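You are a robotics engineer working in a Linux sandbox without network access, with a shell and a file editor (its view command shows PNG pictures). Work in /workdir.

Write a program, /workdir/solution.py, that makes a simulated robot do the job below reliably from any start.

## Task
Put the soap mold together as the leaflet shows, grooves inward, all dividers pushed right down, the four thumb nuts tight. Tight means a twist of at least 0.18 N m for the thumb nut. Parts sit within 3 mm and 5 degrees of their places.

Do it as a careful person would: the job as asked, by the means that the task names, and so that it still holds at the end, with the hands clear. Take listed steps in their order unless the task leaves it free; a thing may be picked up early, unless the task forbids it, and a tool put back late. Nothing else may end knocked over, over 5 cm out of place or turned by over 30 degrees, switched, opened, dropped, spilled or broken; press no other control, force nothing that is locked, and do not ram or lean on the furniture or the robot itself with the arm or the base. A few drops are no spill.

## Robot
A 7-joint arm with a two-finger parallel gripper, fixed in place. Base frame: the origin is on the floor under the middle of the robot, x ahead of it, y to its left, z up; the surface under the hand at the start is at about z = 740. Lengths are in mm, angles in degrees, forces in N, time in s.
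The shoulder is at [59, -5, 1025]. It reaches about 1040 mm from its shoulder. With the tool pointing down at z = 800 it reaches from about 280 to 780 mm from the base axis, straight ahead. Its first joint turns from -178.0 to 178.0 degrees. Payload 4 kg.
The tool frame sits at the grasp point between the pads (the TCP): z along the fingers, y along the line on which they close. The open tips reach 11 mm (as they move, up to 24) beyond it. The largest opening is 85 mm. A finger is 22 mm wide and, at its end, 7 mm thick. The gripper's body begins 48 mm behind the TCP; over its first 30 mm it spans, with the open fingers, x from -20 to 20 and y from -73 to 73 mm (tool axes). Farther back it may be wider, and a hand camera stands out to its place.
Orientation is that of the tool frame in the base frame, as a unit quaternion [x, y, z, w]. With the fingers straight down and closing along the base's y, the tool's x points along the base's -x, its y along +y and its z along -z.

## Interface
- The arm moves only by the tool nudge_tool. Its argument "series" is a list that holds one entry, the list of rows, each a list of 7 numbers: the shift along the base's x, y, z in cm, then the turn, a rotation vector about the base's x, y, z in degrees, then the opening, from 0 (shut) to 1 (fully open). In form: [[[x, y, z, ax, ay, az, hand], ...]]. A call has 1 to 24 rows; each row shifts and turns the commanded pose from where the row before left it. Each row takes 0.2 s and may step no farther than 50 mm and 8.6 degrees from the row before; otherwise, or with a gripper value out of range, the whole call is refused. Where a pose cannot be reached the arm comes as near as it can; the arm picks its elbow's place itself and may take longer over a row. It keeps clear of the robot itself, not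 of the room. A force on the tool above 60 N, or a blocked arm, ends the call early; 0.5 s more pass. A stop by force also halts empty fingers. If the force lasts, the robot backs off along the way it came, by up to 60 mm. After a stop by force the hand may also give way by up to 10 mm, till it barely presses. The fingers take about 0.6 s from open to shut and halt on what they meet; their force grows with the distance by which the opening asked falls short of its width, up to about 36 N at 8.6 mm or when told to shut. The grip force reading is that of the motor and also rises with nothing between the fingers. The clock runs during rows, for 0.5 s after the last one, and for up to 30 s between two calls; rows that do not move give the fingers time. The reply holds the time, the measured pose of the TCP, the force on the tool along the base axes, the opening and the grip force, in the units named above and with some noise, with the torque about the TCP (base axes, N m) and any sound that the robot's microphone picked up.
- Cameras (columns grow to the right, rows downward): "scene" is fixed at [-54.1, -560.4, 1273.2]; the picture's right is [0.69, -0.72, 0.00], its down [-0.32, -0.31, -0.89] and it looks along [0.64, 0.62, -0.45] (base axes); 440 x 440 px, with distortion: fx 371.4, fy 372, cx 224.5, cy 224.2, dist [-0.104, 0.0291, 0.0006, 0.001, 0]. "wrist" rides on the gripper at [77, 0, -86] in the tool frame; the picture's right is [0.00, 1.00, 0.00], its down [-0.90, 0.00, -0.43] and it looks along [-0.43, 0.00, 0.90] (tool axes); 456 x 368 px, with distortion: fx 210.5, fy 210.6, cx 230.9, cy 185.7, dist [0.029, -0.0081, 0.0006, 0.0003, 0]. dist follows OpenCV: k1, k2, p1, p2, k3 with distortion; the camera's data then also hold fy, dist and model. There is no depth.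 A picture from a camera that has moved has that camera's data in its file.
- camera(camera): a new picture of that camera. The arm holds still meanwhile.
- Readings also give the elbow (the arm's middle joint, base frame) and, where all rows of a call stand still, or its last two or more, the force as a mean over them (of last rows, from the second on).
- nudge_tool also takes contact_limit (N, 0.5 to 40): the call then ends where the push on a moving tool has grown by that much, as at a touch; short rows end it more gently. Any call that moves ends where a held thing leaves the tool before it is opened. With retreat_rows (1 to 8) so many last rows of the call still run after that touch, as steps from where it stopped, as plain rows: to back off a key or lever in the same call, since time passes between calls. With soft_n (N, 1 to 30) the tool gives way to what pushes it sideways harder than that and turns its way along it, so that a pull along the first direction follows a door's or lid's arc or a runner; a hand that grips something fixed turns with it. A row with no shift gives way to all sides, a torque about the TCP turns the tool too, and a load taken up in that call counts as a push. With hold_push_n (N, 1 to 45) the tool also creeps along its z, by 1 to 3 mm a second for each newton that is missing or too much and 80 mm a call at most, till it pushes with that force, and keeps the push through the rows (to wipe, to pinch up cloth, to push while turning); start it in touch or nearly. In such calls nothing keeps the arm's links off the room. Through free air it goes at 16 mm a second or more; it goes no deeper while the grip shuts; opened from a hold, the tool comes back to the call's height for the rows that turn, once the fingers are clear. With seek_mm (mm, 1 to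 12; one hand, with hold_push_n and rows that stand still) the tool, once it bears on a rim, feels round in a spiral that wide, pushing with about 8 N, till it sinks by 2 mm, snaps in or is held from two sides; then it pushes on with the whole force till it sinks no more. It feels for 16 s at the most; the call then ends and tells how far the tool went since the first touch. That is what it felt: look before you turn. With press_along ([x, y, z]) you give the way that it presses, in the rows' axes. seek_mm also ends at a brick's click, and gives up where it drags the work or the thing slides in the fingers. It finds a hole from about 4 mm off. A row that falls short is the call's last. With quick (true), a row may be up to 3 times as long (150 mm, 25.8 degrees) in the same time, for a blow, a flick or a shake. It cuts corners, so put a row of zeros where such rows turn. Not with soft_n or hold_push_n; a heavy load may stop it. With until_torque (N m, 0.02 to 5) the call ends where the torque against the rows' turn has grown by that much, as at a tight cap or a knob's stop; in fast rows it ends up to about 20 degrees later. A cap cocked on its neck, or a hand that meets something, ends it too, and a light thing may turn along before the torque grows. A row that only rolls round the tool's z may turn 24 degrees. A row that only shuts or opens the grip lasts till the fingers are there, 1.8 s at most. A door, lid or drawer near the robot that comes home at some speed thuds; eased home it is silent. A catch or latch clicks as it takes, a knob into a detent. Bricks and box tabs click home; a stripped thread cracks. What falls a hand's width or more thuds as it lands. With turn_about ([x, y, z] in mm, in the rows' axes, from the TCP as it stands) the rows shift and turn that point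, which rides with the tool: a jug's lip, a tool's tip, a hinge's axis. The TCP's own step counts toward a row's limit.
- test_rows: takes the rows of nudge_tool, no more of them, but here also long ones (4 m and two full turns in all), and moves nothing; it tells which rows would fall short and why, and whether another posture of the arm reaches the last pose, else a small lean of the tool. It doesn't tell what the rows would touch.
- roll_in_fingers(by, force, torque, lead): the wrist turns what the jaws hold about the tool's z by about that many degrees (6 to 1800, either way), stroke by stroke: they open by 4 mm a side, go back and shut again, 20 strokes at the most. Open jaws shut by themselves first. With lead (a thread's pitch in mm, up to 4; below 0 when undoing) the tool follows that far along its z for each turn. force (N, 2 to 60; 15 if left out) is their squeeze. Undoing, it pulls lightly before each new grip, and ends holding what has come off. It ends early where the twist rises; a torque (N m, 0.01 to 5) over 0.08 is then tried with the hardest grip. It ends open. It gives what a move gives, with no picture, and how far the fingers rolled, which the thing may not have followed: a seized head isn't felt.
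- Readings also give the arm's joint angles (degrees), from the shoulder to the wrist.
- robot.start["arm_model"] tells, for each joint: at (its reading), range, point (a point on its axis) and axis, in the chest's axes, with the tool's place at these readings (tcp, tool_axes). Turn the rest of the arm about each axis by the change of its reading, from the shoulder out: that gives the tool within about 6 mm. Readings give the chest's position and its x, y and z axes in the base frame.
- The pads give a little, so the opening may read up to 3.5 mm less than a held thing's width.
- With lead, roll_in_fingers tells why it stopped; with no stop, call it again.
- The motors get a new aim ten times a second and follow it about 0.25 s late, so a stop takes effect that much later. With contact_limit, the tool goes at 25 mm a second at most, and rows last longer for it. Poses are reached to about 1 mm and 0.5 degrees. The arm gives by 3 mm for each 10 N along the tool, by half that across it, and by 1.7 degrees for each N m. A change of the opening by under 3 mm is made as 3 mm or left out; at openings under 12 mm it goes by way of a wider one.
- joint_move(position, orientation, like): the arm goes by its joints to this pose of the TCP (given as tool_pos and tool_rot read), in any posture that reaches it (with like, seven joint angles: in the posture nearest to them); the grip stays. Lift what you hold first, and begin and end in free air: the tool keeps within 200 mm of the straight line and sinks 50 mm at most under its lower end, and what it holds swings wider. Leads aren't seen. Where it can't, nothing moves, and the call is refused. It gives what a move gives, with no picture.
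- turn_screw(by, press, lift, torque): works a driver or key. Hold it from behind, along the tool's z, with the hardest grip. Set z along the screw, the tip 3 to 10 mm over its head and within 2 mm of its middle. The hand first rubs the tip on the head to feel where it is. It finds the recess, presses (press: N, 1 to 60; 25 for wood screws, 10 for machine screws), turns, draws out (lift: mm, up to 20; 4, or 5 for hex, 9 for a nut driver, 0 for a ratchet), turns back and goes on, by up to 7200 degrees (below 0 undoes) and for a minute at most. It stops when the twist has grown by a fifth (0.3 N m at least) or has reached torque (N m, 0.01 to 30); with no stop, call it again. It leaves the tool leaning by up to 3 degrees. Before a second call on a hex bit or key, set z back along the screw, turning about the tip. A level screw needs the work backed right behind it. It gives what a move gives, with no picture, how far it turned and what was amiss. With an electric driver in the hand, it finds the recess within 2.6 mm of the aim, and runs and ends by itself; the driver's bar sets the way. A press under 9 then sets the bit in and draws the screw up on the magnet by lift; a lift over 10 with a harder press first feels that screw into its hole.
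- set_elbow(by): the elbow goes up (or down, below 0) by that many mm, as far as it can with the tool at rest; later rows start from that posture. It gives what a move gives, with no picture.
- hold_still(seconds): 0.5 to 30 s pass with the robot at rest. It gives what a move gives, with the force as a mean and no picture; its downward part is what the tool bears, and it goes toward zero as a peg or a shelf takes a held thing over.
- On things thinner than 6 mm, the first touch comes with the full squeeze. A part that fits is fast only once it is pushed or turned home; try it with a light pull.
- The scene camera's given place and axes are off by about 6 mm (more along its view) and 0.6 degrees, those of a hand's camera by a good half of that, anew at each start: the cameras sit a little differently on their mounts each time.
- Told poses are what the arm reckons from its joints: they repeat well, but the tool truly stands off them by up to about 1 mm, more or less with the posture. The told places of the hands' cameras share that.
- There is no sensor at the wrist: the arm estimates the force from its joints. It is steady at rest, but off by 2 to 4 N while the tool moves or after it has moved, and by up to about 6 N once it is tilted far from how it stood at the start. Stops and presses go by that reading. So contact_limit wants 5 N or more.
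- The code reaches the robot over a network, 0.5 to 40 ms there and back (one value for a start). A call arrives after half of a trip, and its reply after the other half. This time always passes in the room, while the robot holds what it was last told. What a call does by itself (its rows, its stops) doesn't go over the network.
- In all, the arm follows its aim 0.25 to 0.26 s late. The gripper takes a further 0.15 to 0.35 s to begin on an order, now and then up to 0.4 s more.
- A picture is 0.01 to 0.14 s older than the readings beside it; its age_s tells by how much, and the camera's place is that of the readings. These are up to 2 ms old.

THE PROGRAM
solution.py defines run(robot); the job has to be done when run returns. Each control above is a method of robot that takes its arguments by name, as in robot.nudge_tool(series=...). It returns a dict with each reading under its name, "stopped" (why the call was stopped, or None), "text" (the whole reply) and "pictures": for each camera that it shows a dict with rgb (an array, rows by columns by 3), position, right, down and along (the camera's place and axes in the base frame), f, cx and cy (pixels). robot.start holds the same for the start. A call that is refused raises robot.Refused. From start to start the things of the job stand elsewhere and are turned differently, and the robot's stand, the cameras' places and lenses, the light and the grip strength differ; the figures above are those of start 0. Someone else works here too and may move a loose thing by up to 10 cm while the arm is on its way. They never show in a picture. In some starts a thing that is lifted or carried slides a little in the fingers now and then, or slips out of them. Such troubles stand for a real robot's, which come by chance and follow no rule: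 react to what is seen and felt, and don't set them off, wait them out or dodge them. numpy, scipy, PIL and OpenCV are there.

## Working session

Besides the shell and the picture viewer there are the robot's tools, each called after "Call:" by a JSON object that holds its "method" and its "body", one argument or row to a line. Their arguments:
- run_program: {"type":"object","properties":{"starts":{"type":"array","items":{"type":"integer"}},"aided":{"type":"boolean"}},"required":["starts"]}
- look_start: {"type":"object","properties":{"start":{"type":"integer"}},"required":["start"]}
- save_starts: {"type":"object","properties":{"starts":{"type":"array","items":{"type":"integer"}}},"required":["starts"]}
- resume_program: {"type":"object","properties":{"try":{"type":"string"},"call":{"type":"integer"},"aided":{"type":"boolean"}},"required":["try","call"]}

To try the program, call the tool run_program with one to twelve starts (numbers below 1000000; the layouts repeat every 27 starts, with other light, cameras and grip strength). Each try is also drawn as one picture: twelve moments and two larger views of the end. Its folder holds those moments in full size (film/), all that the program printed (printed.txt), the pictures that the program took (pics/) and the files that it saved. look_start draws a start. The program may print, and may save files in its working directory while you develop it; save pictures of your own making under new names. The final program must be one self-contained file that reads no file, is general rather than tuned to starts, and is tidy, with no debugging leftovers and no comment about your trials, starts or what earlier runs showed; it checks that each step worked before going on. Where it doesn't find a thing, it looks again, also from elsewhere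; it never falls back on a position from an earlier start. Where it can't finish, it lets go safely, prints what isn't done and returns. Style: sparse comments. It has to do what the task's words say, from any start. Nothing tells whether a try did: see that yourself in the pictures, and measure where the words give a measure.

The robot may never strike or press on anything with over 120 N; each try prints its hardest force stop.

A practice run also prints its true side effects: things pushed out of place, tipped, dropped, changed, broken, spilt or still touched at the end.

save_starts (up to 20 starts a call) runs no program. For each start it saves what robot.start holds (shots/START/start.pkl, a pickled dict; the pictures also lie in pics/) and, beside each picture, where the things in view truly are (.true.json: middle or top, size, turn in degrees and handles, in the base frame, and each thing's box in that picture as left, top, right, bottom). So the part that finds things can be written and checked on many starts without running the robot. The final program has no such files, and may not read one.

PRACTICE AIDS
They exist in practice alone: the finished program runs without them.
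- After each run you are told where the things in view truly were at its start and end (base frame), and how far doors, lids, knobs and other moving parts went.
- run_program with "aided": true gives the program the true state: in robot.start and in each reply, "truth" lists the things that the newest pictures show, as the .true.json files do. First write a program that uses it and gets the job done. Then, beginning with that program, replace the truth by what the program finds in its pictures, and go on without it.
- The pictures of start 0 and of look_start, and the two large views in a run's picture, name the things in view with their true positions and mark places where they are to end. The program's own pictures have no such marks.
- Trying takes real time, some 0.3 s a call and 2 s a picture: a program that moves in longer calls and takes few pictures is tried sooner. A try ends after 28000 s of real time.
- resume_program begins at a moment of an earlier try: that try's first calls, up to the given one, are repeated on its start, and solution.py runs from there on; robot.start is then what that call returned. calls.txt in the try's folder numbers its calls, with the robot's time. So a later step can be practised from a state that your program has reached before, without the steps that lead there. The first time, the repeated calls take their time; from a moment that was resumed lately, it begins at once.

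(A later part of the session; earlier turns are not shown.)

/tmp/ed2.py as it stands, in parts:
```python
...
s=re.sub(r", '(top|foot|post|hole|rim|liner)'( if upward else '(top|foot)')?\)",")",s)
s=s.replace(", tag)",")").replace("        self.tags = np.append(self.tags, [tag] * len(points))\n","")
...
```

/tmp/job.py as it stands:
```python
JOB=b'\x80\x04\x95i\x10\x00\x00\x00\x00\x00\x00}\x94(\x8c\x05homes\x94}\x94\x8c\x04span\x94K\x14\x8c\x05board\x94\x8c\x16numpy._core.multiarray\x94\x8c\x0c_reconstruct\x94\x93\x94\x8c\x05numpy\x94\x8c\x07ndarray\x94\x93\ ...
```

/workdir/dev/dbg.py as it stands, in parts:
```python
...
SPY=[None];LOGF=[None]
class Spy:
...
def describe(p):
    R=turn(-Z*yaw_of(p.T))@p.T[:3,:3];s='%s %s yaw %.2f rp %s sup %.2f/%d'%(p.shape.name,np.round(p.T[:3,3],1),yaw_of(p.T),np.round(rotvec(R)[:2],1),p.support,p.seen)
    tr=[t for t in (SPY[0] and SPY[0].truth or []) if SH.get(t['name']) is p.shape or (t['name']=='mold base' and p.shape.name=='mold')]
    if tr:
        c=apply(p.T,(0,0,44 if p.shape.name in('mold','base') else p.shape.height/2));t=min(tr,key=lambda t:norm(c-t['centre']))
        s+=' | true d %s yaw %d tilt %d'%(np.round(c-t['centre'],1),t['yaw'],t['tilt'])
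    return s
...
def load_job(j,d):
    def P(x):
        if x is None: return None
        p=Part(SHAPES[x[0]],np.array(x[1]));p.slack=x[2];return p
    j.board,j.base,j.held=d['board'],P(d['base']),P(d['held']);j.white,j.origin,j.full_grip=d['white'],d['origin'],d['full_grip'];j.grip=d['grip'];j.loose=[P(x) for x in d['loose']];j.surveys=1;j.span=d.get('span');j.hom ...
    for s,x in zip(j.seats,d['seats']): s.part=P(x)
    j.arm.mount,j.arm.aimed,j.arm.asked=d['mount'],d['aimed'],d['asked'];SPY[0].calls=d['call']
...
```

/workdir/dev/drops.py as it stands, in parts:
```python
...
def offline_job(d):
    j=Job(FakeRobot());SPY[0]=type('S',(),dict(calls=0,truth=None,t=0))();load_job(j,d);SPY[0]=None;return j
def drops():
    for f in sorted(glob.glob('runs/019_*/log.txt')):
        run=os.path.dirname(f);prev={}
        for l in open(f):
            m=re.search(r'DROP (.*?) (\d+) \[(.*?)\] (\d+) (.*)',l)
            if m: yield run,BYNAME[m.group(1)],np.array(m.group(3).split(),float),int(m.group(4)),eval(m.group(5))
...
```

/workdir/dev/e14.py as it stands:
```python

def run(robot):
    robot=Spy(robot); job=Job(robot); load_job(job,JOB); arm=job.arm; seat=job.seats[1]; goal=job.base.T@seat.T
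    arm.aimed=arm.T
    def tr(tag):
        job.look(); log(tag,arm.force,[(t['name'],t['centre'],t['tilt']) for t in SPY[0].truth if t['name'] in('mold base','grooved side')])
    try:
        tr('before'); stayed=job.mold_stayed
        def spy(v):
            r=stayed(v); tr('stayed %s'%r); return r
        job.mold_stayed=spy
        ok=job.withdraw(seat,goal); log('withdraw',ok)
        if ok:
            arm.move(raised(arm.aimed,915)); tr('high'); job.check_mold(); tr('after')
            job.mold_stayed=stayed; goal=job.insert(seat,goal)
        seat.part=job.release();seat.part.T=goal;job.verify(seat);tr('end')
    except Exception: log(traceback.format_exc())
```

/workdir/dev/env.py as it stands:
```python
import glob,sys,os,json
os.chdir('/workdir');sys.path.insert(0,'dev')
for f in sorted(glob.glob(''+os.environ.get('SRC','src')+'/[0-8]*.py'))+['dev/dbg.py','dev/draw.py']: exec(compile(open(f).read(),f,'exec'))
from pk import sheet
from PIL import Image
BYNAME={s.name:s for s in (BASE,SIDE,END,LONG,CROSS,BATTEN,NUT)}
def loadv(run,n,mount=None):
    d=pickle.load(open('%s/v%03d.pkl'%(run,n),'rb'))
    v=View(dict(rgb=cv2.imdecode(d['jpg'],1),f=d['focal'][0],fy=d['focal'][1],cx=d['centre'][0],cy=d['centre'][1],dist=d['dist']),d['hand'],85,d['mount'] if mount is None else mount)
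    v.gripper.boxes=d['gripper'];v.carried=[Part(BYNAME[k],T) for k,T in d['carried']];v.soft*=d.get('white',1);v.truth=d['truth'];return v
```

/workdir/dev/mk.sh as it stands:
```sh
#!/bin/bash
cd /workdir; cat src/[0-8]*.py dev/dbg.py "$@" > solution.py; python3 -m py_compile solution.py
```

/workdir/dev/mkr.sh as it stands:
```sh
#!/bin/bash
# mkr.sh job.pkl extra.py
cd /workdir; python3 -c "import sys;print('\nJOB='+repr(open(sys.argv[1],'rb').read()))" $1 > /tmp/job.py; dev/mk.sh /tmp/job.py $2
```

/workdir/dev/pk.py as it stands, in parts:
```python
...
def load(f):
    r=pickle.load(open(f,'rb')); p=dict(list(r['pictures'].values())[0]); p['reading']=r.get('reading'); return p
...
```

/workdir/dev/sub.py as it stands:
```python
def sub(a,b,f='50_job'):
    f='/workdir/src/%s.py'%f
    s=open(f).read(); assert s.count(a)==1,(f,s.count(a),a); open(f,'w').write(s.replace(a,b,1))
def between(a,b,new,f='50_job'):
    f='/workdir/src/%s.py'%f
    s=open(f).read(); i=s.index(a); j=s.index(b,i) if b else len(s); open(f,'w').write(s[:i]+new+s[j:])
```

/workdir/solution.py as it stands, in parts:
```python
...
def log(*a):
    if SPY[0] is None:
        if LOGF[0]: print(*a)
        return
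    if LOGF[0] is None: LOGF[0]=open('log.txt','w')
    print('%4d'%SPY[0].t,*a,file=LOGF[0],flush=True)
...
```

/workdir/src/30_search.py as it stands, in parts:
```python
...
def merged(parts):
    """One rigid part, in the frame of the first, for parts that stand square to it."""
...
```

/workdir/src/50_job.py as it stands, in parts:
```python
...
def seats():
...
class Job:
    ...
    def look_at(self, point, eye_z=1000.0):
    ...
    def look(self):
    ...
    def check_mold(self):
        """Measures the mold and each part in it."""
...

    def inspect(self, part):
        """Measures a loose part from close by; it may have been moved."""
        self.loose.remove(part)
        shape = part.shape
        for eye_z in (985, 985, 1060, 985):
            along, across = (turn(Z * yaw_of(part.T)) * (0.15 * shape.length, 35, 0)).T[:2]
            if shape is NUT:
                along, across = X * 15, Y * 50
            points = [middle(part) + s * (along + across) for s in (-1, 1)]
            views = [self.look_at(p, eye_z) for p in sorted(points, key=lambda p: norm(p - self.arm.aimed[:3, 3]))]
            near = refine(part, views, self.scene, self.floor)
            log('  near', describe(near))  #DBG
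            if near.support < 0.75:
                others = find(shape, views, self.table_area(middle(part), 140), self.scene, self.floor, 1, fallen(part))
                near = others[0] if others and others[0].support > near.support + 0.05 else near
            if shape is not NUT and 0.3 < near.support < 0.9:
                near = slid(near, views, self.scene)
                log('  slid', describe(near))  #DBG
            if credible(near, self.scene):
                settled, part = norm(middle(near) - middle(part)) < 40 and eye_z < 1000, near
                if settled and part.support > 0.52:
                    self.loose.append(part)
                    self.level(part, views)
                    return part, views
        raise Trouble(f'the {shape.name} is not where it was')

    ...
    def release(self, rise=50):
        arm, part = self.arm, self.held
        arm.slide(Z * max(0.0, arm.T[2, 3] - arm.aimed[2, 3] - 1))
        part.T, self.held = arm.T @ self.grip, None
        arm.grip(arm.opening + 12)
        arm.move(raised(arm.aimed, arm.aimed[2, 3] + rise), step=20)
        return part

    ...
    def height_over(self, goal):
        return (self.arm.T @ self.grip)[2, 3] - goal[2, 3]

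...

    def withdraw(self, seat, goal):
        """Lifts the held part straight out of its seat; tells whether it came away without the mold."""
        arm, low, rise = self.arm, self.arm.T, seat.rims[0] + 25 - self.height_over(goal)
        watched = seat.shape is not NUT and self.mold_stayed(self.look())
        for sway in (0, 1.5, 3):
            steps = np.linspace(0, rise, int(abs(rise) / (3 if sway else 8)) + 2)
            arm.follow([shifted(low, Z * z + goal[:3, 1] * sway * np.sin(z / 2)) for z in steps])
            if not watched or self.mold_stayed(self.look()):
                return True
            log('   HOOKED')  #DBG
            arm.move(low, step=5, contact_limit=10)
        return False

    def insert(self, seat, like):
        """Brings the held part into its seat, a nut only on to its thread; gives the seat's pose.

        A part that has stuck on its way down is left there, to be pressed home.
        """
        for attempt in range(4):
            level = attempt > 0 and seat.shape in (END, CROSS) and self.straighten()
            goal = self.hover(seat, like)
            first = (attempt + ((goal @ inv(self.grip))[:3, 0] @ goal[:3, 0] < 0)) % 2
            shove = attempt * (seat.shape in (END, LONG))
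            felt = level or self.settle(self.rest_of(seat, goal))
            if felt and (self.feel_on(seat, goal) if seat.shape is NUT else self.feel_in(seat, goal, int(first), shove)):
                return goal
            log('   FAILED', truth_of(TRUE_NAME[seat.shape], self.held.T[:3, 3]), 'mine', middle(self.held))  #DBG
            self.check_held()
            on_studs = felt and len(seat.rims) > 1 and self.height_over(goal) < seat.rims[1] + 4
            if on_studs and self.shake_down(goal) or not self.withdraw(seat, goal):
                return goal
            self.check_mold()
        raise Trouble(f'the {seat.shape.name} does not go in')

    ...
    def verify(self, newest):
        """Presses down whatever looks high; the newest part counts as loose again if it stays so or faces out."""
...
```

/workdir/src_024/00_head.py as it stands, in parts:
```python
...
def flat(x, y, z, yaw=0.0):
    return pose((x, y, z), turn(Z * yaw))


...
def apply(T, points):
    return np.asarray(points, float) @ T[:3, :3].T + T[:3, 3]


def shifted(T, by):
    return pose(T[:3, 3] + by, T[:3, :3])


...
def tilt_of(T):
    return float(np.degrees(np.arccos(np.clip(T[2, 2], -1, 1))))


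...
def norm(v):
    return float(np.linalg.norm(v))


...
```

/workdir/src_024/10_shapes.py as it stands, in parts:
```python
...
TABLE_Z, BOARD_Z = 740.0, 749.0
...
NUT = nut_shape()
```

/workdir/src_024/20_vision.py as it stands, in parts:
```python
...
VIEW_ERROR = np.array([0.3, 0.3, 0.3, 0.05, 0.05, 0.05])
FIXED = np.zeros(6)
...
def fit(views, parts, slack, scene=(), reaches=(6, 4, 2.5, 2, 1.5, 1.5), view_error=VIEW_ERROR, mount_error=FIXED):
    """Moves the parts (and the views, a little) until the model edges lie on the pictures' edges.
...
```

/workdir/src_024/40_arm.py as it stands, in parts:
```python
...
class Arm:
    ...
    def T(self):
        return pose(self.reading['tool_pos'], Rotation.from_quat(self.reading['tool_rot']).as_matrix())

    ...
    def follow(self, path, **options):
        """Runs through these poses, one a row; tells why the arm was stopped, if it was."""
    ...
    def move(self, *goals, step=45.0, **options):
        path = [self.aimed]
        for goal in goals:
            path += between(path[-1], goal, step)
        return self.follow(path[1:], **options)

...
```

```bash
cd /workdir; sed -i 's/    robot=Spy(robot); job=Job(robot); load_job/    robot=Spy(robot); robot.start=dict(robot.start,pictures=robot.camera(camera="wrist")["pictures"]); job=Job(robot); load_job/' dev/e14.py; dev/mkr.sh /tmp/job28.pkl dev/e14.py
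```

```text
(no output)
```

Call:
{"method": "resume_program", "body": {
  "try": "024_start28",
  "call": 195,
  "aided": true
}}

```text
start 28: the program crashed; ended at 352 s after 1 calls; force stops 0; side effects: mould side2 is still touched; picture: runs/026_start28/film.png
truly, at the start (base frame, mm): mold base middle [550.0, 96.0, 793.0], turned -90.0 degrees; grooved side middle [515.0, 296.0, 771.0], turned 180.0 degrees; mold end middle [515.0, 406.0, 771.0], turned 180.0 degrees; long divider middle [515.0, -104.0, 771.0], turned 0.0 degrees; clamp batten middle [570.0, 547.0, 753.0], turned -64.0 degrees; grooved side middle [635.0, 338.0, 771.0], turned 3.0 degrees; mold end middle [515.0, 451.0, 771.0], turned 0.0 degrees; long divider middle [515.0, -142.0, 771.0], turned 0.0 degrees; clamp batten middle [462.0, -298.0, 754.0], turned -88.0 degrees; cross divider middle [515.0, -180.0, 771.0], turned 0.0 degrees; cross divider middle [515.0, -218.0, 771.0], turned 0.0 degrees; cross divider middle [515.0, -256.0, 771.0], turned 0.0 degrees; thumb nut middle [395.0, 173.0, 756.0], turned 83.0 degrees; thumb nut middle [328.0, 154.0, 747.0], turned 157.0 degrees; thumb nut middle [336.0, 88.0, 751.0], turned 168.0 degrees; thumb nut middle [368.0, 39.0, 756.0], turned -115.0 degrees
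truly, at the end (base frame, mm): mold base middle [550.0, 96.0, 793.0], turned -90.0 degrees; grooved side middle [459.0, 95.0, 789.0], turned -90.0 degrees; mold end middle [515.0, 406.0, 771.0], turned 180.0 degrees; long divider middle [515.0, -104.0, 771.0], turned 0.0 degrees; grooved side middle [643.0, 94.0, 847.0], turned 90.0 degrees; mold end middle [515.0, 451.0, 771.0], turned 0.0 degrees; long divider middle [515.0, -142.0, 771.0], turned 0.0 degrees; clamp batten middle [462.0, -298.0, 754.0], turned -88.0 degrees; cross divider middle [515.0, -180.0, 771.0], turned 0.0 degrees; cross divider middle [515.0, -218.0, 771.0], turned 0.0 degrees; cross divider middle [515.0, -256.0, 771.0], turned 0.0 degrees; thumb nut middle [395.0, 173.0, 756.0], turned 83.0 degrees; thumb nut middle [328.0, 154.0, 747.0], turned 157.0 degrees; thumb nut middle [336.0, 88.0, 751.0], turned 168.0 degrees; thumb nut middle [368.0, 39.0, 756.0], turned -115.0 degrees; mold board middle [515.0, 96.0, 751.0], turned -90.0 degrees
Traceback (most recent call last):
  File "solution.py", line 2123, in run
    robot=Spy(robot); robot.start=dict(robot.start,pictures=robot.camera(camera="wrist")["pictures"]); job=Job(robot); load_job(job,JOB); arm=job.arm; seat=job.seats[1]; goal=job.base.T@seat.T
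                                                                                                                       ~~~~~~~~^^^^^^^^^
  File "solution.py", line 2114, in load_job
    j.board,j.base,j.held=d['board'],P(d['base']),P(d['held']);j.white,j.origin,j.full_grip=d['white'],d['origin'],d['full_grip'];j.grip=d['grip'];j.loose=[P(x) for x in d['loose']];j.surveys=1;j.span=d.get('span');j.homes={SHAPES[k]:v for k,v in d.get('homes',{}).items()}
                          ~^^^^^^^^^
TypeError: byte indices must be integers or slices, not str
```

```bash
cd /workdir; grep -vE "view |TEXT (taken|joints)" runs/026_start28/log.txt | cut -c1-230 | head -40
```

```text
grep: runs/026_start28/log.txt: No such file or directory
```

```bash
cd /workdir; sed -i 's/load_job(job,JOB)/load_job(job,pickle.loads(JOB))/' dev/e14.py; dev/mkr.sh /tmp/job28.pkl dev/e14.py; cat > /tmp/t.py <<'EOF'
import runpy,pickle
g=runpy.run_path('/workdir/solution.py')
class R:
    start=pickle.load(open('/workdir/shots/0/start.pkl','rb'));Refused=KeyError
    def camera(s,**k): return dict(pictures=s.start['pictures'],truth=[])
    def nudge_tool(s,**k): return dict(s.start,stopped=None,text='')
import os;os.chdir('/tmp');g['run'](R());print(open('/tmp/log.txt').read()[-600:])
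EOF
python3 /tmp/t.py | tail -5 | cut -c1-200
```

```text
  File "/workdir/solution.py", line 1829, in insert
    raise Trouble(f'the {seat.shape.name} does not go in')
<run_path>.Trouble: the side does not go in
```

Call:
{"method": "resume_program", "body": {
  "try": "024_start28",
  "call": 195,
  "aided": true
}}

```text
start 28: the program ran to its end; ended at 409 s after 47 calls; force stops 0; side effects: none; picture: runs/027_start28/film.png
truly, at the start (base frame, mm): mold base middle [550.0, 96.0, 793.0], turned -90.0 degrees; grooved side middle [515.0, 296.0, 771.0], turned 180.0 degrees; mold end middle [515.0, 406.0, 771.0], turned 180.0 degrees; long divider middle [515.0, -104.0, 771.0], turned 0.0 degrees; clamp batten middle [570.0, 547.0, 753.0], turned -64.0 degrees; grooved side middle [635.0, 338.0, 771.0], turned 3.0 degrees; mold end middle [515.0, 451.0, 771.0], turned 0.0 degrees; long divider middle [515.0, -142.0, 771.0], turned 0.0 degrees; clamp batten middle [462.0, -298.0, 754.0], turned -88.0 degrees; cross divider middle [515.0, -180.0, 771.0], turned 0.0 degrees; cross divider middle [515.0, -218.0, 771.0], turned 0.0 degrees; cross divider middle [515.0, -256.0, 771.0], turned 0.0 degrees; thumb nut middle [395.0, 173.0, 756.0], turned 83.0 degrees; thumb nut middle [328.0, 154.0, 747.0], turned 157.0 degrees; thumb nut middle [336.0, 88.0, 751.0], turned 168.0 degrees; thumb nut middle [368.0, 39.0, 756.0], turned -115.0 degrees
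truly, at the end (base frame, mm): mold base middle [550.0, 96.0, 793.0], turned -90.0 degrees; grooved side middle [459.0, 95.0, 789.0], turned -90.0 degrees; mold end middle [515.0, 406.0, 771.0], turned 180.0 degrees; long divider middle [515.0, -104.0, 771.0], turned 0.0 degrees; grooved side middle [643.0, 95.0, 789.0], turned 90.0 degrees; mold end middle [515.0, 451.0, 771.0], turned 0.0 degrees; long divider middle [515.0, -142.0, 771.0], turned 0.0 degrees; clamp batten middle [462.0, -298.0, 754.0], turned -88.0 degrees; cross divider middle [515.0, -180.0, 771.0], turned 0.0 degrees; cross divider middle [515.0, -218.0, 771.0], turned 0.0 degrees; cross divider middle [515.0, -256.0, 771.0], turned 0.0 degrees; thumb nut middle [395.0, 173.0, 756.0], turned 83.0 degrees; thumb nut middle [328.0, 154.0, 747.0], turned 157.0 degrees; thumb nut middle [336.0, 88.0, 751.0], turned 167.0 degrees; thumb nut middle [368.0, 39.0, 756.0], turned -115.0 degrees; mold board middle [515.0, 96.0, 751.0], turned -90.0 degrees
```

```bash
cd /workdir; grep -vE "view |TEXT (taken|joints)" runs/027_start28/log.txt | cut -c1-200 | head -40
```

```text
 352 before [0.1 2.9 2.1] [('mold base', [550.0, 96.0, 793.0], 0), ('grooved side', [459.0, 95.0, 789.0], 0), ('grooved side', [643.0, 94.0, 848.0], 3)]
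 352   stayed mold [549.   96.4 749. ] yaw -89.88 rp [-0. -0.] sup 0.90/115 | true d [-1.   0.4 -0. ] yaw -90 tilt 0 moved [-0.75 -1.58  0.   -0.   -0.   -0.01]
 352 stayed True [0.1 2.9 2.1] [('mold base', [550.0, 96.0, 793.0], 0), ('grooved side', [459.0, 95.0, 789.0], 0), ('grooved side', [643.0, 94.0, 848.0], 4)]
 354   stayed mold [548.5  96.1 749. ] yaw -89.90 rp [-0. -0.] sup 0.80/193 | true d [-1.5  0.1 -0. ] yaw -90 tilt 0 moved [-0.49 -2.12 -0.02 -0.01 -0.   -0.03]
 354 stayed True [-0.9  1.1 -1.4] [('mold base', [550.0, 96.0, 793.0], 0), ('grooved side', [459.0, 95.0, 789.0], 0), ('grooved side', [643.0, 93.0, 882.0], 4)]
 354 withdraw True
 355 high [ 0.8 -2.2 -2.2] [('mold base', [550.0, 96.0, 793.0], 0), ('grooved side', [459.0, 95.0, 789.0], 0), ('grooved side', [642.0, 93.0, 898.0], 4)]
 360   track mold [550.6  95.3 749. ] yaw -89.95 rp [-0. -0.] sup 0.85/1028 | true d [ 0.7 -0.7 -0. ] yaw -90 tilt 0 moved [ 0.29  0.05 -0.01 -0.04 -0.01 -0.08]
 360    base base [550.6  95.6 748.9] yaw -90.01 rp [-0. -0.] sup 0.83/526 | true d [ 0.6 -0.4 -0.1] yaw -90 tilt 0
 360    high 1.6/0.92
 360 after [ 1.9  0.  -2.7] [('mold base', [550.0, 96.0, 793.0], 0), ('grooved side', [459.0, 95.0, 789.0], 0), ('grooved side', [456.0, 32.0, 940.0], 19)]
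 363    true {'name': 'grooved side', 'centre': [643.0, 92.0, 901.0], 'size': [300.0, 20.0, 45.0], 'yaw': 90.0, 'tilt': 4, 'foot_top_z': [869.0, 933.0]} mine [643.13 106.63 903.17]
 363    in hand 0.34 0.81 [-13.21   0.12  -2.25  -0.08  -4.    -0.01]
 363    MISGRIP
 363   stayed mold [548.8  96.  748.9] yaw -89.88 rp [-0. -0.] sup 0.94/228 | true d [-1.2  0.  -0.1] yaw -90 tilt 0 moved [-0.44 -1.88 -0.03 -0.02 -0.04  0.13]
 369    settle [ 1.42  0.58 -0.04  0.25 -0.06  0.05] slid -1.3 F [0.1 0.  8.5]
 375     feel 70.0 0 -3.3 [0. 0.] lag [-0.12 -0.04] F [ 2.6 -0.8 -1. ]
 376     feel 70.0 0 -6.0 [0. 0.] lag [0.32 0.25] F [ 1.   1.  -1.9]
 380     feel 70.0 1 -3.3 [0. 0.] lag [-0.88  0.06] F [ 1.  -0.5 -0.9]
 380     feel 70.0 1 -6.0 [0. 0.] lag [-0.09 -0.45] F [ 0.7 -0.8 -3.4]
 382     step 58.0 rock 0 lag [ 0.22 -0.18] F [ 1.  -0.9 -0.3]
 386     feel 51.0 0 -3.3 [0. 0.] lag [-0.11 -0.75] F [ 1.   0.1 -1.6]
 387     feel 51.0 0 -6.0 [0. 0.] lag [ 0.45 -0.72] F [ 0.2  0.4 -1.9]
 391     feel 51.0 1 -3.3 [0. 0.] lag [0.02 0.62] F [-0.5 -1.  -3.8]
 391     feel 51.0 1 -6.0 [0. 0.] lag [0.59 0.96] F [ 0.9  0.8 -2.9]
 393     step 39.0 rock 0 lag [-0.32  0.41] F [ 0.5 -0.5 -1.9]
 397     sink (0, 0) level 0.7 lag [3.43 5.99] F [-0.4  0.1  5.8]
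 399     press level 0.6 lag [9.91 9.88] F [-3.6 -1.5 15.2]
 408   track mold [550.7  95.5 749.1] yaw -89.90 rp [ 0.  -0.1] sup 0.81/1345 | true d [ 0.7 -0.4  0.1] yaw -90 tilt 0 moved [ 0.02  0.03  0.2   0.01 -0.07  0.1 ]
 408    base base [549.9  96.  749.1] yaw -89.93 rp [-0. -0.] sup 0.83/388 | true d [-0.1 -0.   0.1] yaw -90 tilt 0
 408    high 0.0/0.92 -0.6/0.90
 408    grooves 0.90 0.83
 408 end [ 0.4 -0.6  1.3] [('mold base', [550.0, 96.0, 793.0], 0), ('grooved side', [459.0, 95.0, 789.0], 0), ('grooved side', [643.0, 95.0, 789.0], 0)]
```

```bash
cd /workdir; cat > dev/e15.py <<'EOF'

def run(robot):
    robot=Spy(robot); robot.start=dict(robot.start,pictures=robot.camera(camera="wrist")["pictures"]); job=Job(robot); load_job(job,pickle.loads(JOB)); arm=job.arm
    arm.aimed=arm.T
    def tr(tag):
        job.look(); log(tag,arm.T[:3,3],arm.force,[(t['name'][:6],t['centre'],t['tilt'],t['foot_top_z']) for t in SPY[0].truth if t['name'] in('mold base','grooved side')])
    try:
        tr('before'); follow=arm.follow
        def slow(path,**k):
            for i in range(0,len(path),2): follow(path[i:i+2],**k); tr('row %d/%d'%(i,len(path)))
        arm.follow=slow
        job.look_at(min([apply(job.base.T,(x,-10,60)) for x in (-60,60)],key=lambda p:norm(p-arm.aimed[:3,3])))
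    except Exception: log(traceback.format_exc())
EOF
dev/mkr.sh /tmp/job28.pkl dev/e15.py
```

```text
(no output)
```

Call:
{"method": "resume_program", "body": {
  "try": "024_start28",
  "call": 197,
  "aided": true
}}

```text
start 28: the program ran to its end; ended at 361 s after 17 calls; force stops 0; side effects: mould nut1 on the floor; mould nut2 on the floor; mould nut3 on the floor; mould nut4 on the floor; mould side1 is still touched; mould side2 is still touched; picture: runs/028_start28/film.png
truly, at the start (base frame, mm): mold base middle [550.0, 96.0, 793.0], turned -90.0 degrees; grooved side middle [515.0, 296.0, 771.0], turned 180.0 degrees; mold end middle [515.0, 406.0, 771.0], turned 180.0 degrees; long divider middle [515.0, -104.0, 771.0], turned 0.0 degrees; clamp batten middle [570.0, 547.0, 753.0], turned -64.0 degrees; grooved side middle [635.0, 338.0, 771.0], turned 3.0 degrees; mold end middle [515.0, 451.0, 771.0], turned 0.0 degrees; long divider middle [515.0, -142.0, 771.0], turned 0.0 degrees; clamp batten middle [462.0, -298.0, 754.0], turned -88.0 degrees; cross divider middle [515.0, -180.0, 771.0], turned 0.0 degrees; cross divider middle [515.0, -218.0, 771.0], turned 0.0 degrees; cross divider middle [515.0, -256.0, 771.0], turned 0.0 degrees; thumb nut middle [395.0, 173.0, 756.0], turned 83.0 degrees; thumb nut middle [328.0, 154.0, 747.0], turned 157.0 degrees; thumb nut middle [336.0, 88.0, 751.0], turned 168.0 degrees; thumb nut middle [368.0, 39.0, 756.0], turned -115.0 degrees
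truly, at the end (base frame, mm): mold base middle [264.0, 196.0, 757.0], turned -72.0 degrees; grooved side middle [197.0, 162.0, 705.0], turned -72.0 degrees; mold end middle [515.0, 406.0, 771.0], turned 180.0 degrees; long divider middle [515.0, -104.0, 771.0], turned 0.0 degrees; grooved side middle [457.0, 136.0, 933.0], turned 14.0 degrees; mold end middle [515.0, 451.0, 771.0], turned 0.0 degrees; long divider middle [515.0, -142.0, 771.0], turned 0.0 degrees; clamp batten middle [462.0, -298.0, 754.0], turned -88.0 degrees; cross divider middle [515.0, -180.0, 771.0], turned 0.0 degrees; cross divider middle [515.0, -218.0, 771.0], turned 0.0 degrees; cross divider middle [515.0, -256.0, 771.0], turned 0.0 degrees; thumb nut middle [234.0, 324.0, 7.0], turned -101.0 degrees; mold board middle [515.0, 96.0, 751.0], turned -90.0 degrees; soap mold leaflet middle [824.0, 84.0, 873.0], turned -83.0 degrees
```

```bash
cd /workdir; grep -vE "view |TEXT (taken|joints)" runs/028_start28/log.txt | cut -c1-250 | head -14
```

```text
 354 before [643.6 144.1 899.7] [-2.3  1.4 -9.8] [('mold b', [557.0, 97.0, 806.0], 7, [749.0, 863.0]), ('groove', [467.0, 98.0, 791.0], 7, [767.0, 815.0]), ('groove', [643.0, 94.0, 879.0], 7, [838.0, 920.0])]
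 355 row 0/14 [637.4 145.3 918.5] [ 2.  -0.8 -8.1] [('mold b', [538.0, 96.0, 815.0], 10, [749.0, 881.0]), ('groove', [449.0, 91.0, 796.0], 10, [767.0, 824.0]), ('groove', [636.0, 95.0, 895.0], 10, [847.0, 943.0])]
 356 row 2/14 [613.8 144.3 929.1] [ 4.4  2.1 -5.2] [('mold b', [477.0, 97.0, 813.0], 12, [749.0, 878.0]), ('groove', [389.0, 87.0, 791.0], 12, [767.0, 815.0]), ('groove', [602.0, 96.0, 904.0], 12, [852.0, 956.0])]
 357 row 4/14 [591.2 143.6 937.9] [ 4.6 -3.6 -3.3] [('mold b', [439.0, 112.0, 815.0], 13, [749.0, 882.0]), ('groove', [349.0, 108.0, 790.0], 13, [766.0, 815.0]), ('groove', [573.0, 98.0, 912.0], 14, [855.0, 968.0])]
 358 row 6/14 [563.8 148.8 946.9] [ 1.8  1.8 -5.7] [('mold b', [361.0, 146.0, 799.0], 15, [727.0, 871.0]), ('groove', [273.0, 139.0, 772.0], 15, [744.0, 799.0]), ('groove', [532.0, 112.0, 915.0], 19, [844.0, 985.0])]
 359    TEXT heard: thud, thud, thud, thud
 359 row 8/14 [539.6 148.3 955.1] [-1.8  2.  -3.3] [('mold b', [302.0, 161.0, 782.0], 18, [698.0, 866.0]), ('groove', [217.0, 138.0, 751.0], 18, [715.0, 787.0]), ('groove', [501.0, 122.0, 920.0], 22, [843.0, 997.0])]
 360 row 10/14 [517.3 146.1 964.9] [ 1.5 -3.9  0.6] [('mold b', [275.0, 173.0, 767.0], 30, [655.0, 880.0]), ('groove', [203.0, 141.0, 721.0], 30, [671.0, 772.0]), ('groove', [475.0, 128.0, 928.0], 24, [847.0, 1010.0])]
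 361 row 12/14 [499.7 147.8 972.5] [ 2.1 -4.6  1.4] [('mold b', [264.0, 195.0, 757.0], 36, [634.0, 881.0]), ('groove', [198.0, 161.0, 705.0], 36, [650.0, 761.0]), ('groove', [457.0, 136.0, 933.0], 27, [845.0, 1021.0])]
```

```bash
cd /workdir; cat > dev/e16.py <<'EOF'

def run(robot):
    robot=Spy(robot); robot.start=dict(robot.start,pictures=robot.camera(camera="wrist")["pictures"]); job=Job(robot); load_job(job,pickle.loads(JOB)); arm=job.arm; seat=job.seats[1]; goal=job.base.T@seat.T
    low=arm.aimed; arm.aimed=arm.T
    def tr(tag):
        job.look(); log(tag,arm.force,[(t['name'][:6],t['centre'],t['tilt']) for t in SPY[0].truth if t['name'] in('mold base','grooved side')])
    try:
        stayed=job.mold_stayed
        def spy(v):
            r=stayed(v); tr('STAYED %s'%r); return r
        job.mold_stayed=spy
        spy(job.look()); arm.move(low,step=5,contact_limit=10)
        ok=job.withdraw(seat,goal); log('withdraw',ok); job.mold_stayed=stayed
        if ok: job.check_mold(); goal=job.insert(seat,goal)
        seat.part=job.release();seat.part.T=goal;job.verify(seat);tr('end')
    except Exception: log(traceback.format_exc())
EOF
dev/mkr.sh /tmp/job28.pkl dev/e16.py
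```

```text
(no output)
```

Call:
{"method": "resume_program", "body": {
  "try": "024_start28",
  "call": 197,
  "aided": true
}}

```text
start 28: the program ran to its end; ended at 375 s after 25 calls; force stops 0; side effects: mould base on the floor; mould nut1 on the floor; mould nut2 on the floor; mould nut3 on the floor; mould nut4 on the floor; mould side2 is still touched; picture: runs/029_start28/film.png
truly, at the start (base frame, mm): mold base middle [550.0, 96.0, 793.0], turned -90.0 degrees; grooved side middle [515.0, 296.0, 771.0], turned 180.0 degrees; mold end middle [515.0, 406.0, 771.0], turned 180.0 degrees; long divider middle [515.0, -104.0, 771.0], turned 0.0 degrees; clamp batten middle [570.0, 547.0, 753.0], turned -64.0 degrees; grooved side middle [635.0, 338.0, 771.0], turned 3.0 degrees; mold end middle [515.0, 451.0, 771.0], turned 0.0 degrees; long divider middle [515.0, -142.0, 771.0], turned 0.0 degrees; clamp batten middle [462.0, -298.0, 754.0], turned -88.0 degrees; cross divider middle [515.0, -180.0, 771.0], turned 0.0 degrees; cross divider middle [515.0, -218.0, 771.0], turned 0.0 degrees; cross divider middle [515.0, -256.0, 771.0], turned 0.0 degrees; thumb nut middle [395.0, 173.0, 756.0], turned 83.0 degrees; thumb nut middle [328.0, 154.0, 747.0], turned 157.0 degrees; thumb nut middle [336.0, 88.0, 751.0], turned 168.0 degrees; thumb nut middle [368.0, 39.0, 756.0], turned -115.0 degrees
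truly, at the end (base frame, mm): mold base middle [276.0, 155.0, 72.0], turned -76.0 degrees; grooved side middle [189.0, 135.0, 89.0], turned -76.0 degrees; mold end middle [515.0, 406.0, 771.0], turned 180.0 degrees; long divider middle [515.0, -104.0, 771.0], turned 0.0 degrees; clamp batten middle [570.0, 547.0, 753.0], turned -64.0 degrees; grooved side middle [457.0, 61.0, 1041.0], turned 4.0 degrees; mold end middle [515.0, 451.0, 771.0], turned 0.0 degrees; long divider middle [515.0, -142.0, 771.0], turned 0.0 degrees; clamp batten middle [462.0, -298.0, 754.0], turned -88.0 degrees; cross divider middle [515.0, -180.0, 771.0], turned 0.0 degrees; cross divider middle [515.0, -218.0, 771.0], turned 0.0 degrees; cross divider middle [515.0, -256.0, 771.0], turned 0.0 degrees; mold board middle [515.0, 96.0, 751.0], turned -90.0 degrees; soap mold leaflet middle [824.0, 84.0, 873.0], turned -83.0 degrees
```

```bash
cd /workdir; grep -vE "view |TEXT (taken|joints)|feel|true \{" runs/029_start28/log.txt | cut -c1-175 | head -24
```

```text
 354   stayed mold [551.7  96.3 749. ] yaw -91.12 rp [0. 0.] sup 0.33/186 | true d [ -5.3  -0.7 -13. ] yaw -91 tilt 7 moved [-0.66  1.14  0.    0.    0.01 -1.25]
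 354 STAYED False [-2.3  1.4 -9.8] [('mold b', [557.0, 97.0, 806.0], 7), ('groove', [467.0, 98.0, 791.0], 7), ('groove', [643.0, 94.0, 879.0], 7)]
 355   stayed mold [551.5  96.2 749. ] yaw -91.45 rp [-0. -0.] sup 0.27/173 | true d [-8.5 -0.8 -9. ] yaw -91 tilt 5 moved [-0.61  0.92  0.01 -0.   -0.   -1.57]
 355 STAYED False [-0.3 -1.4 -6.6] [('mold b', [560.0, 97.0, 802.0], 5), ('groove', [469.0, 98.0, 790.0], 5), ('groove', [644.0, 93.0, 873.0], 7)]
 357 withdraw True
 360    TEXT heard: thud, thud, thud, thud
 361    LAG [ 3.72 -3.35  0.91 -1.14 -0.85  1.01]
 363   track mold [551.4  96.5 749. ] yaw -90.07 rp [0. 0.] sup 0.04/1061 | true d [282.4 -49.5  32. ] yaw -79 tilt 35 moved [-0.84  0.81 -0.01  0.    0.   -0.19]
 363     cand mold [ 576.4 -141.   748.7] yaw -89.30 rp [-0.  0.] sup 0.13/820 | true d [ 307.4 -287.    31.7] yaw -79 tilt 35
 363     cand mold [ 762.9 -143.1  748.9] yaw -89.24 rp [ 0. -0.] sup 0.15/463 | true d [ 493.9 -289.1   31.9] yaw -79 tilt 35
 363   track mold [ 762.3 -143.9  748.9] yaw -89.81 rp [ 0. -0.] sup 0.17/454 | true d [ 493.3 -289.9   31.9] yaw -79 tilt 35 moved [239.97 211.2   -0.05   0.01  -0.     0.06]
 367    LAG [-4.57  6.82 -4.29  2.33  1.29 -2.81]
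 369   track mold [551.2  90.5 749. ] yaw -90.40 rp [-0. -0.] sup 0.08/773 | true d [253.2 -64.5   7. ] yaw -62 tilt 46 moved [ 5.14  0.57  0.   -0.   -0.   -0.52]
 369     cand mold [ 578.3 -127.2  748.3] yaw -90.62 rp [-0. -0.] sup 0.15/855 | true d [ 280.3 -282.2    6.3] yaw -62 tilt 46
 369     cand mold [ 765.8 -130.6  749. ] yaw -89.67 rp [ 0. -0.] sup 0.19/583 | true d [ 467.8 -285.6    7. ] yaw -62 tilt 46
 369     cand mold [373.3 305.9 749. ] yaw -90.55 rp [ 0. -0.] sup 0.12/244 | true d [ 75.3 150.9   7. ] yaw -62 tilt 46
 369     cand mold [556.3 308.  749.1] yaw -90.15 rp [-0. -0.] sup 0.09/903 | true d [258.3 153.    7.1] yaw -62 tilt 46
 369     cand mold [570.2 -15.2 749.4] yaw -173.97 rp [ 0. -0.] sup 0.16/1005 | true d [ 272.2 -170.2    7.4] yaw -62 tilt 46
 369     cand mold [ 586.8 -198.5  748.9] yaw -175.31 rp [0. 0.] sup 0.23/624 | true d [ 288.8 -353.5    6.9] yaw -62 tilt 46
 369     cand mold [ 581.7 -104.   748.7] yaw -90.18 rp [-0.  0.] sup 0.14/927 | true d [ 283.7 -259.     6.7] yaw -62 tilt 46
 369     cand mold [ 766.3 -105.5  749.2] yaw -90.00 rp [-0. -0.] sup 0.18/629 | true d [ 468.3 -260.5    7.2] yaw -62 tilt 46
 369     cand mold [766.1 167.3 749.4] yaw -90.51 rp [ 0. -0.] sup 0.20/681 | true d [468.1  12.3   7.4] yaw -62 tilt 46
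 369     cand mold [789.2 108.5 749.3] yaw -88.19 rp [-0. -0.] sup 0.35/628 | true d [491.2 -46.5   7.3] yaw -62 tilt 46
 369   track mold [789.1 108.4 749.3] yaw -88.10 rp [-0. -0.] sup 0.35/628 | true d [491.1 -46.6   7.3] yaw -62 tilt 46 moved [-12.21 238.55   0.28  -0.03  -0.     1.78]
```

```bash
cd /workdir; grep -h " stayed mold" runs/024_start{24,25,26,27,29,30,31,32,33}/log.txt | sed -E 's/.*sup ([0-9.]+)\/.*/\1/' | sort -n | awk '{a[NR]=$1} END{print NR,a[1],a[2],a[3],a[5],a[10],a[20],a[int(NR/2)]}'; cat > /tmp/g.py <<'EOF'
exec(open('/workdir/dev/drops.py').read())
j=offline_job(pickle.load(open('/tmp/job28.pkl','rb')))
for run,n in (('028',1),('028',2),('029',2),('029',4),('027',2),('027',5)):
    v=loadv('runs/%s_start28'%run,n);mold=merged([j.base]+j.placed);o=[];h=v.hand
    for x,y in product((0,-6,6),repeat=2):
        mold.T=j.base.T@flat(x,y,0);v.hand=h;fit([v],[mold],(5,5,.1,.05,.05,2),j.loose,view_error=2*VIEW_ERROR);o.append(mold.support)
    mold.T=j.base.T;v.hand=h;fit([v],[mold],(8,8,15,5,5,2),j.loose,(12,9,6,4,2.5,1.5),FIXED)
    print(run,n,np.array(o),describe(mold),[t['tilt'] for t in v.truth if t['name']=='mold base'])
EOF
python3 /tmp/g.py
```

```text
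138 0.55 0.56 0.57 0.58 0.62 0.67 0.77
028 1 [0.33 0.23 0.59 0.45 0.22 0.58 0.15 0.16 0.44] mold [560.8  97.5 760.9] yaw -90.44 rp [6.3 0.2] sup 0.84/190 [7]
028 2 [0.25 0.35 0.19 0.08 0.2  0.08 0.19 0.16 0.15] mold [539.8  97.2 736.2] yaw -90.03 rp [-11.8   4.8] sup 0.38/237 [10]
029 2 [0.41 0.31 0.58 0.47 0.26 0.56 0.27 0.07 0.44] mold [561.4  97.7 760.9] yaw -90.49 rp [6.5 0.2] sup 0.85/191 [7]
029 4 [0.28 0.23 0.49 0.31 0.23 0.53 0.26 0.05 0.28] mold [562.6  97.  757.2] yaw -90.93 rp [ 4.6 -0. ] sup 0.82/187 [5]
027 2 [0.9  0.91 0.62 0.51 0.51 0.09 0.47 0.47 0.1 ] mold [548.1  96.3 748.6] yaw -89.81 rp [ 0.5 -0.1] sup 0.94/116 [0]
027 5 [0.84 0.84 0.6  0.61 0.61 0.27 0.51 0.51 0.16] mold [548.5  96.4 747.6] yaw -89.89 rp [-0.8 -0.1] sup 0.86/193 [0]
```

```bash
cd /workdir; cat > /tmp/ed.py <<'EOF'
import sys; sys.path.insert(0,'dev')
from sub import sub,between
between('    def withdraw(self, seat, goal):','    def insert(self, seat, like):','''    def withdraw(self, seat, goal):
        """Lifts the held part straight out of its seat; tells whether it came away without the mold."""
        arm, low, rise = self.arm, self.arm.T, seat.rims[0] + 25 - self.height_over(goal)
        for sway in (0, 1.5, 3):
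            steps = np.linspace(0, rise, int(abs(rise) / (3 if sway else 8)) + 2)
            arm.follow([shifted(low, Z * z + goal[:3, 1] * sway * np.sin(z / 2)) for z in steps])
            if seat.shape is NUT or self.mold_lies(self.look()):
                return True
            log('   HOOKED')  #DBG
            arm.move(shifted(low, -Z * 2), step=5)
        return False

''')
sub('''    def inspect(self, part):''','''    def mold_lies(self, view):
        """Whether the mold is seen to lie flat on the board."""
        molds = [merged([self.base] + self.placed) for _ in range(2)]
        for mold, reaches in zip(molds, ((4, 2.5, 1.5), (12, 9, 6, 4, 2.5, 1.5))):
            fit([view], [mold], (8, 8, 15, 5, 5, 2), self.loose, reaches, FIXED)
        mold = max(molds, key=lambda p: p.support)
        log('  lies', describe(mold))  #DBG
        return mold.support > 0.48 and (tilt_of(mold.T) < 2 or mold.T[2, 3] < BOARD_Z + 3)

    def inspect(self, part):''')
EOF
python3 /tmp/ed.py; cat > /tmp/g.py <<'EOF'
exec(open('/workdir/dev/drops.py').read())
R=[]
def log(*a):
    if a[0]=='  lies': R.append(a[1])
for s in (24,25,26,27,29,30,31,32,33):
    run='runs/024_start%d'%s;L=open(run+'/log.txt').read().split('\n')
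    for a,b in zip(L,L[1:]):
        m=re.search(r'=== seat (\d+) (.*?) call (\d+)',a)
        if m: job='%s/job_%s_%s.pkl'%(run,m.group(1),m.group(3));seat=int(m.group(1));pulled=False
        pulled=pulled or 'pulled' in a if 'job' in dir() else False
        if 'true None' in b and seat<11 and not pulled:
            j=offline_job(pickle.load(open(job,'rb')));ok=j.mold_lies(loadv(run,int(a.split()[2])))
            w=re.search(r' (\S+)\s*\] yaw.*rp \[(.*?)\] sup (\S+)/',R[-1]);R[-1]=(float(w[1])-749,norm(np.array(w[2].split(),float)),float(w[3]))
            if not ok: print(s,seat,R[-1])
R=np.array(R);print(len(R),np.percentile(R,[0,2,50,98,100],axis=0))
j=offline_job(pickle.load(open('/tmp/job28.pkl','rb')));R=[]
print([j.mold_lies(loadv('runs/%s_start28'%r,n)) for r,n in (('028',1),('028',2),('028',3),('029',2),('029',4),('027',2),('027',5))])
EOF
python3 /tmp/g.py; sed -i 's/stayed=job.mold_stayed/stayed=job.mold_lies/; s/job.mold_stayed=/job.mold_lies=/g; s/arm.move(low,step=5,contact_limit=10)/arm.move(shifted(low,-Z*2),step=5)/' dev/e16.py; dev/mkr.sh /tmp/job28.pkl dev/e16.py
```

```text
95 [[-6.4   0.    0.57]
 [-5.61  0.    0.62]
 [ 0.9   0.32  0.8 ]
 [ 3.1   1.93  0.98]
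 [ 5.3   2.24  0.99]]
[np.False_, False, False, np.False_, np.False_, True, True]
```

Call:
{"method": "resume_program", "body": {
  "try": "024_start28",
  "call": 197,
  "aided": true
}}

```text
start 28: the program ran to its end; ended at 417 s after 48 calls; force stops 0; side effects: none; picture: runs/030_start28/film.png
truly, at the start (base frame, mm): mold base middle [550.0, 96.0, 793.0], turned -90.0 degrees; grooved side middle [515.0, 296.0, 771.0], turned 180.0 degrees; mold end middle [515.0, 406.0, 771.0], turned 180.0 degrees; long divider middle [515.0, -104.0, 771.0], turned 0.0 degrees; clamp batten middle [570.0, 547.0, 753.0], turned -64.0 degrees; grooved side middle [635.0, 338.0, 771.0], turned 3.0 degrees; mold end middle [515.0, 451.0, 771.0], turned 0.0 degrees; long divider middle [515.0, -142.0, 771.0], turned 0.0 degrees; clamp batten middle [462.0, -298.0, 754.0], turned -88.0 degrees; cross divider middle [515.0, -180.0, 771.0], turned 0.0 degrees; cross divider middle [515.0, -218.0, 771.0], turned 0.0 degrees; cross divider middle [515.0, -256.0, 771.0], turned 0.0 degrees; thumb nut middle [395.0, 173.0, 756.0], turned 83.0 degrees; thumb nut middle [328.0, 154.0, 747.0], turned 157.0 degrees; thumb nut middle [336.0, 88.0, 751.0], turned 168.0 degrees; thumb nut middle [368.0, 39.0, 756.0], turned -115.0 degrees
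truly, at the end (base frame, mm): mold base middle [562.0, 98.0, 793.0], turned -91.0 degrees; grooved side middle [471.0, 99.0, 789.0], turned -91.0 degrees; mold end middle [515.0, 406.0, 771.0], turned 180.0 degrees; long divider middle [515.0, -104.0, 771.0], turned 0.0 degrees; grooved side middle [655.0, 96.0, 789.0], turned 89.0 degrees; mold end middle [515.0, 451.0, 771.0], turned 0.0 degrees; long divider middle [515.0, -142.0, 771.0], turned 0.0 degrees; clamp batten middle [462.0, -298.0, 754.0], turned -88.0 degrees; cross divider middle [515.0, -180.0, 771.0], turned 0.0 degrees; cross divider middle [515.0, -218.0, 771.0], turned 0.0 degrees; cross divider middle [515.0, -256.0, 771.0], turned 0.0 degrees; thumb nut middle [395.0, 173.0, 756.0], turned 83.0 degrees; thumb nut middle [328.0, 154.0, 747.0], turned 157.0 degrees; thumb nut middle [336.0, 88.0, 751.0], turned 167.0 degrees; thumb nut middle [368.0, 39.0, 756.0], turned -115.0 degrees; mold board middle [515.0, 96.0, 751.0], turned -90.0 degrees
```

```bash
cd /workdir; grep -vE "view |TEXT (taken|joints)|feel|true \{|cand|track|base base" runs/030_start28/log.txt | cut -c1-150 | head -20
```

```text
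 354   lies mold [560.8  97.5 760.9] yaw -90.44 rp [6.3 0.2] sup 0.84/190 | true d [-1.   0.4 -1.4] yaw -91 tilt 7
 354 STAYED False [-2.3  1.4 -9.8] [('mold b', [557.0, 97.0, 806.0], 7), ('groove', [467.0, 98.0, 791.0], 7), ('groove', [643.0, 94.0, 879.0], 7)]
 358   lies mold [560.6  97.6 747.7] yaw -91.09 rp [-0.7 -0.2] sup 0.82/227 | true d [-0.9 -0.3 -1.3] yaw -91 tilt 0
 358 STAYED True [ 2.  -1.3 -4.9] [('mold b', [562.0, 98.0, 793.0], 0), ('groove', [471.0, 99.0, 789.0], 0), ('groove', [646.0, 91.0, 878.0], 10)]
 358 withdraw True
 367    high 1.0/0.91
 370    in hand 0.24 0.84 [-10.4    0.03  -8.63  -0.14 -11.14   0.18]
 370    MISGRIP
 370   stayed mold [560.2  98.2 748.9] yaw -91.02 rp [-0. -0.] sup 0.88/232 | true d [-1.8  0.2 -0.1] yaw -91 tilt 0 moved [-0.51 -2.77 -0.04 -0.02 -0
 376    settle [ 0.72 -1.08 -0.65 -1.01 -0.35 -0.27] slid -0.8 F [-1.7 -1.5 10.4]
 389     step 58.0 rock 0 lag [-0.29  0.02] F [-0.1  0.2 -1.8]
 400     step 39.0 rock 0 lag [-0.6   0.08] F [ 0.6 -0.3 -0.6]
 405     sink (0, 0) level 0.6 lag [3.14 6.1 ] F [0.  0.2 6.7]
 406     press level 0.6 lag [10.    9.99] F [-3.3 -1.2 14.7]
 416    high -0.0/0.96 -0.8/0.94
 416    grooves 0.94 0.87
 416 end [ 0.7 -0.3  1.2] [('mold b', [562.0, 98.0, 793.0], 0), ('groove', [471.0, 99.0, 789.0], 0), ('groove', [655.0, 96.0, 789.0], 0)]
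```

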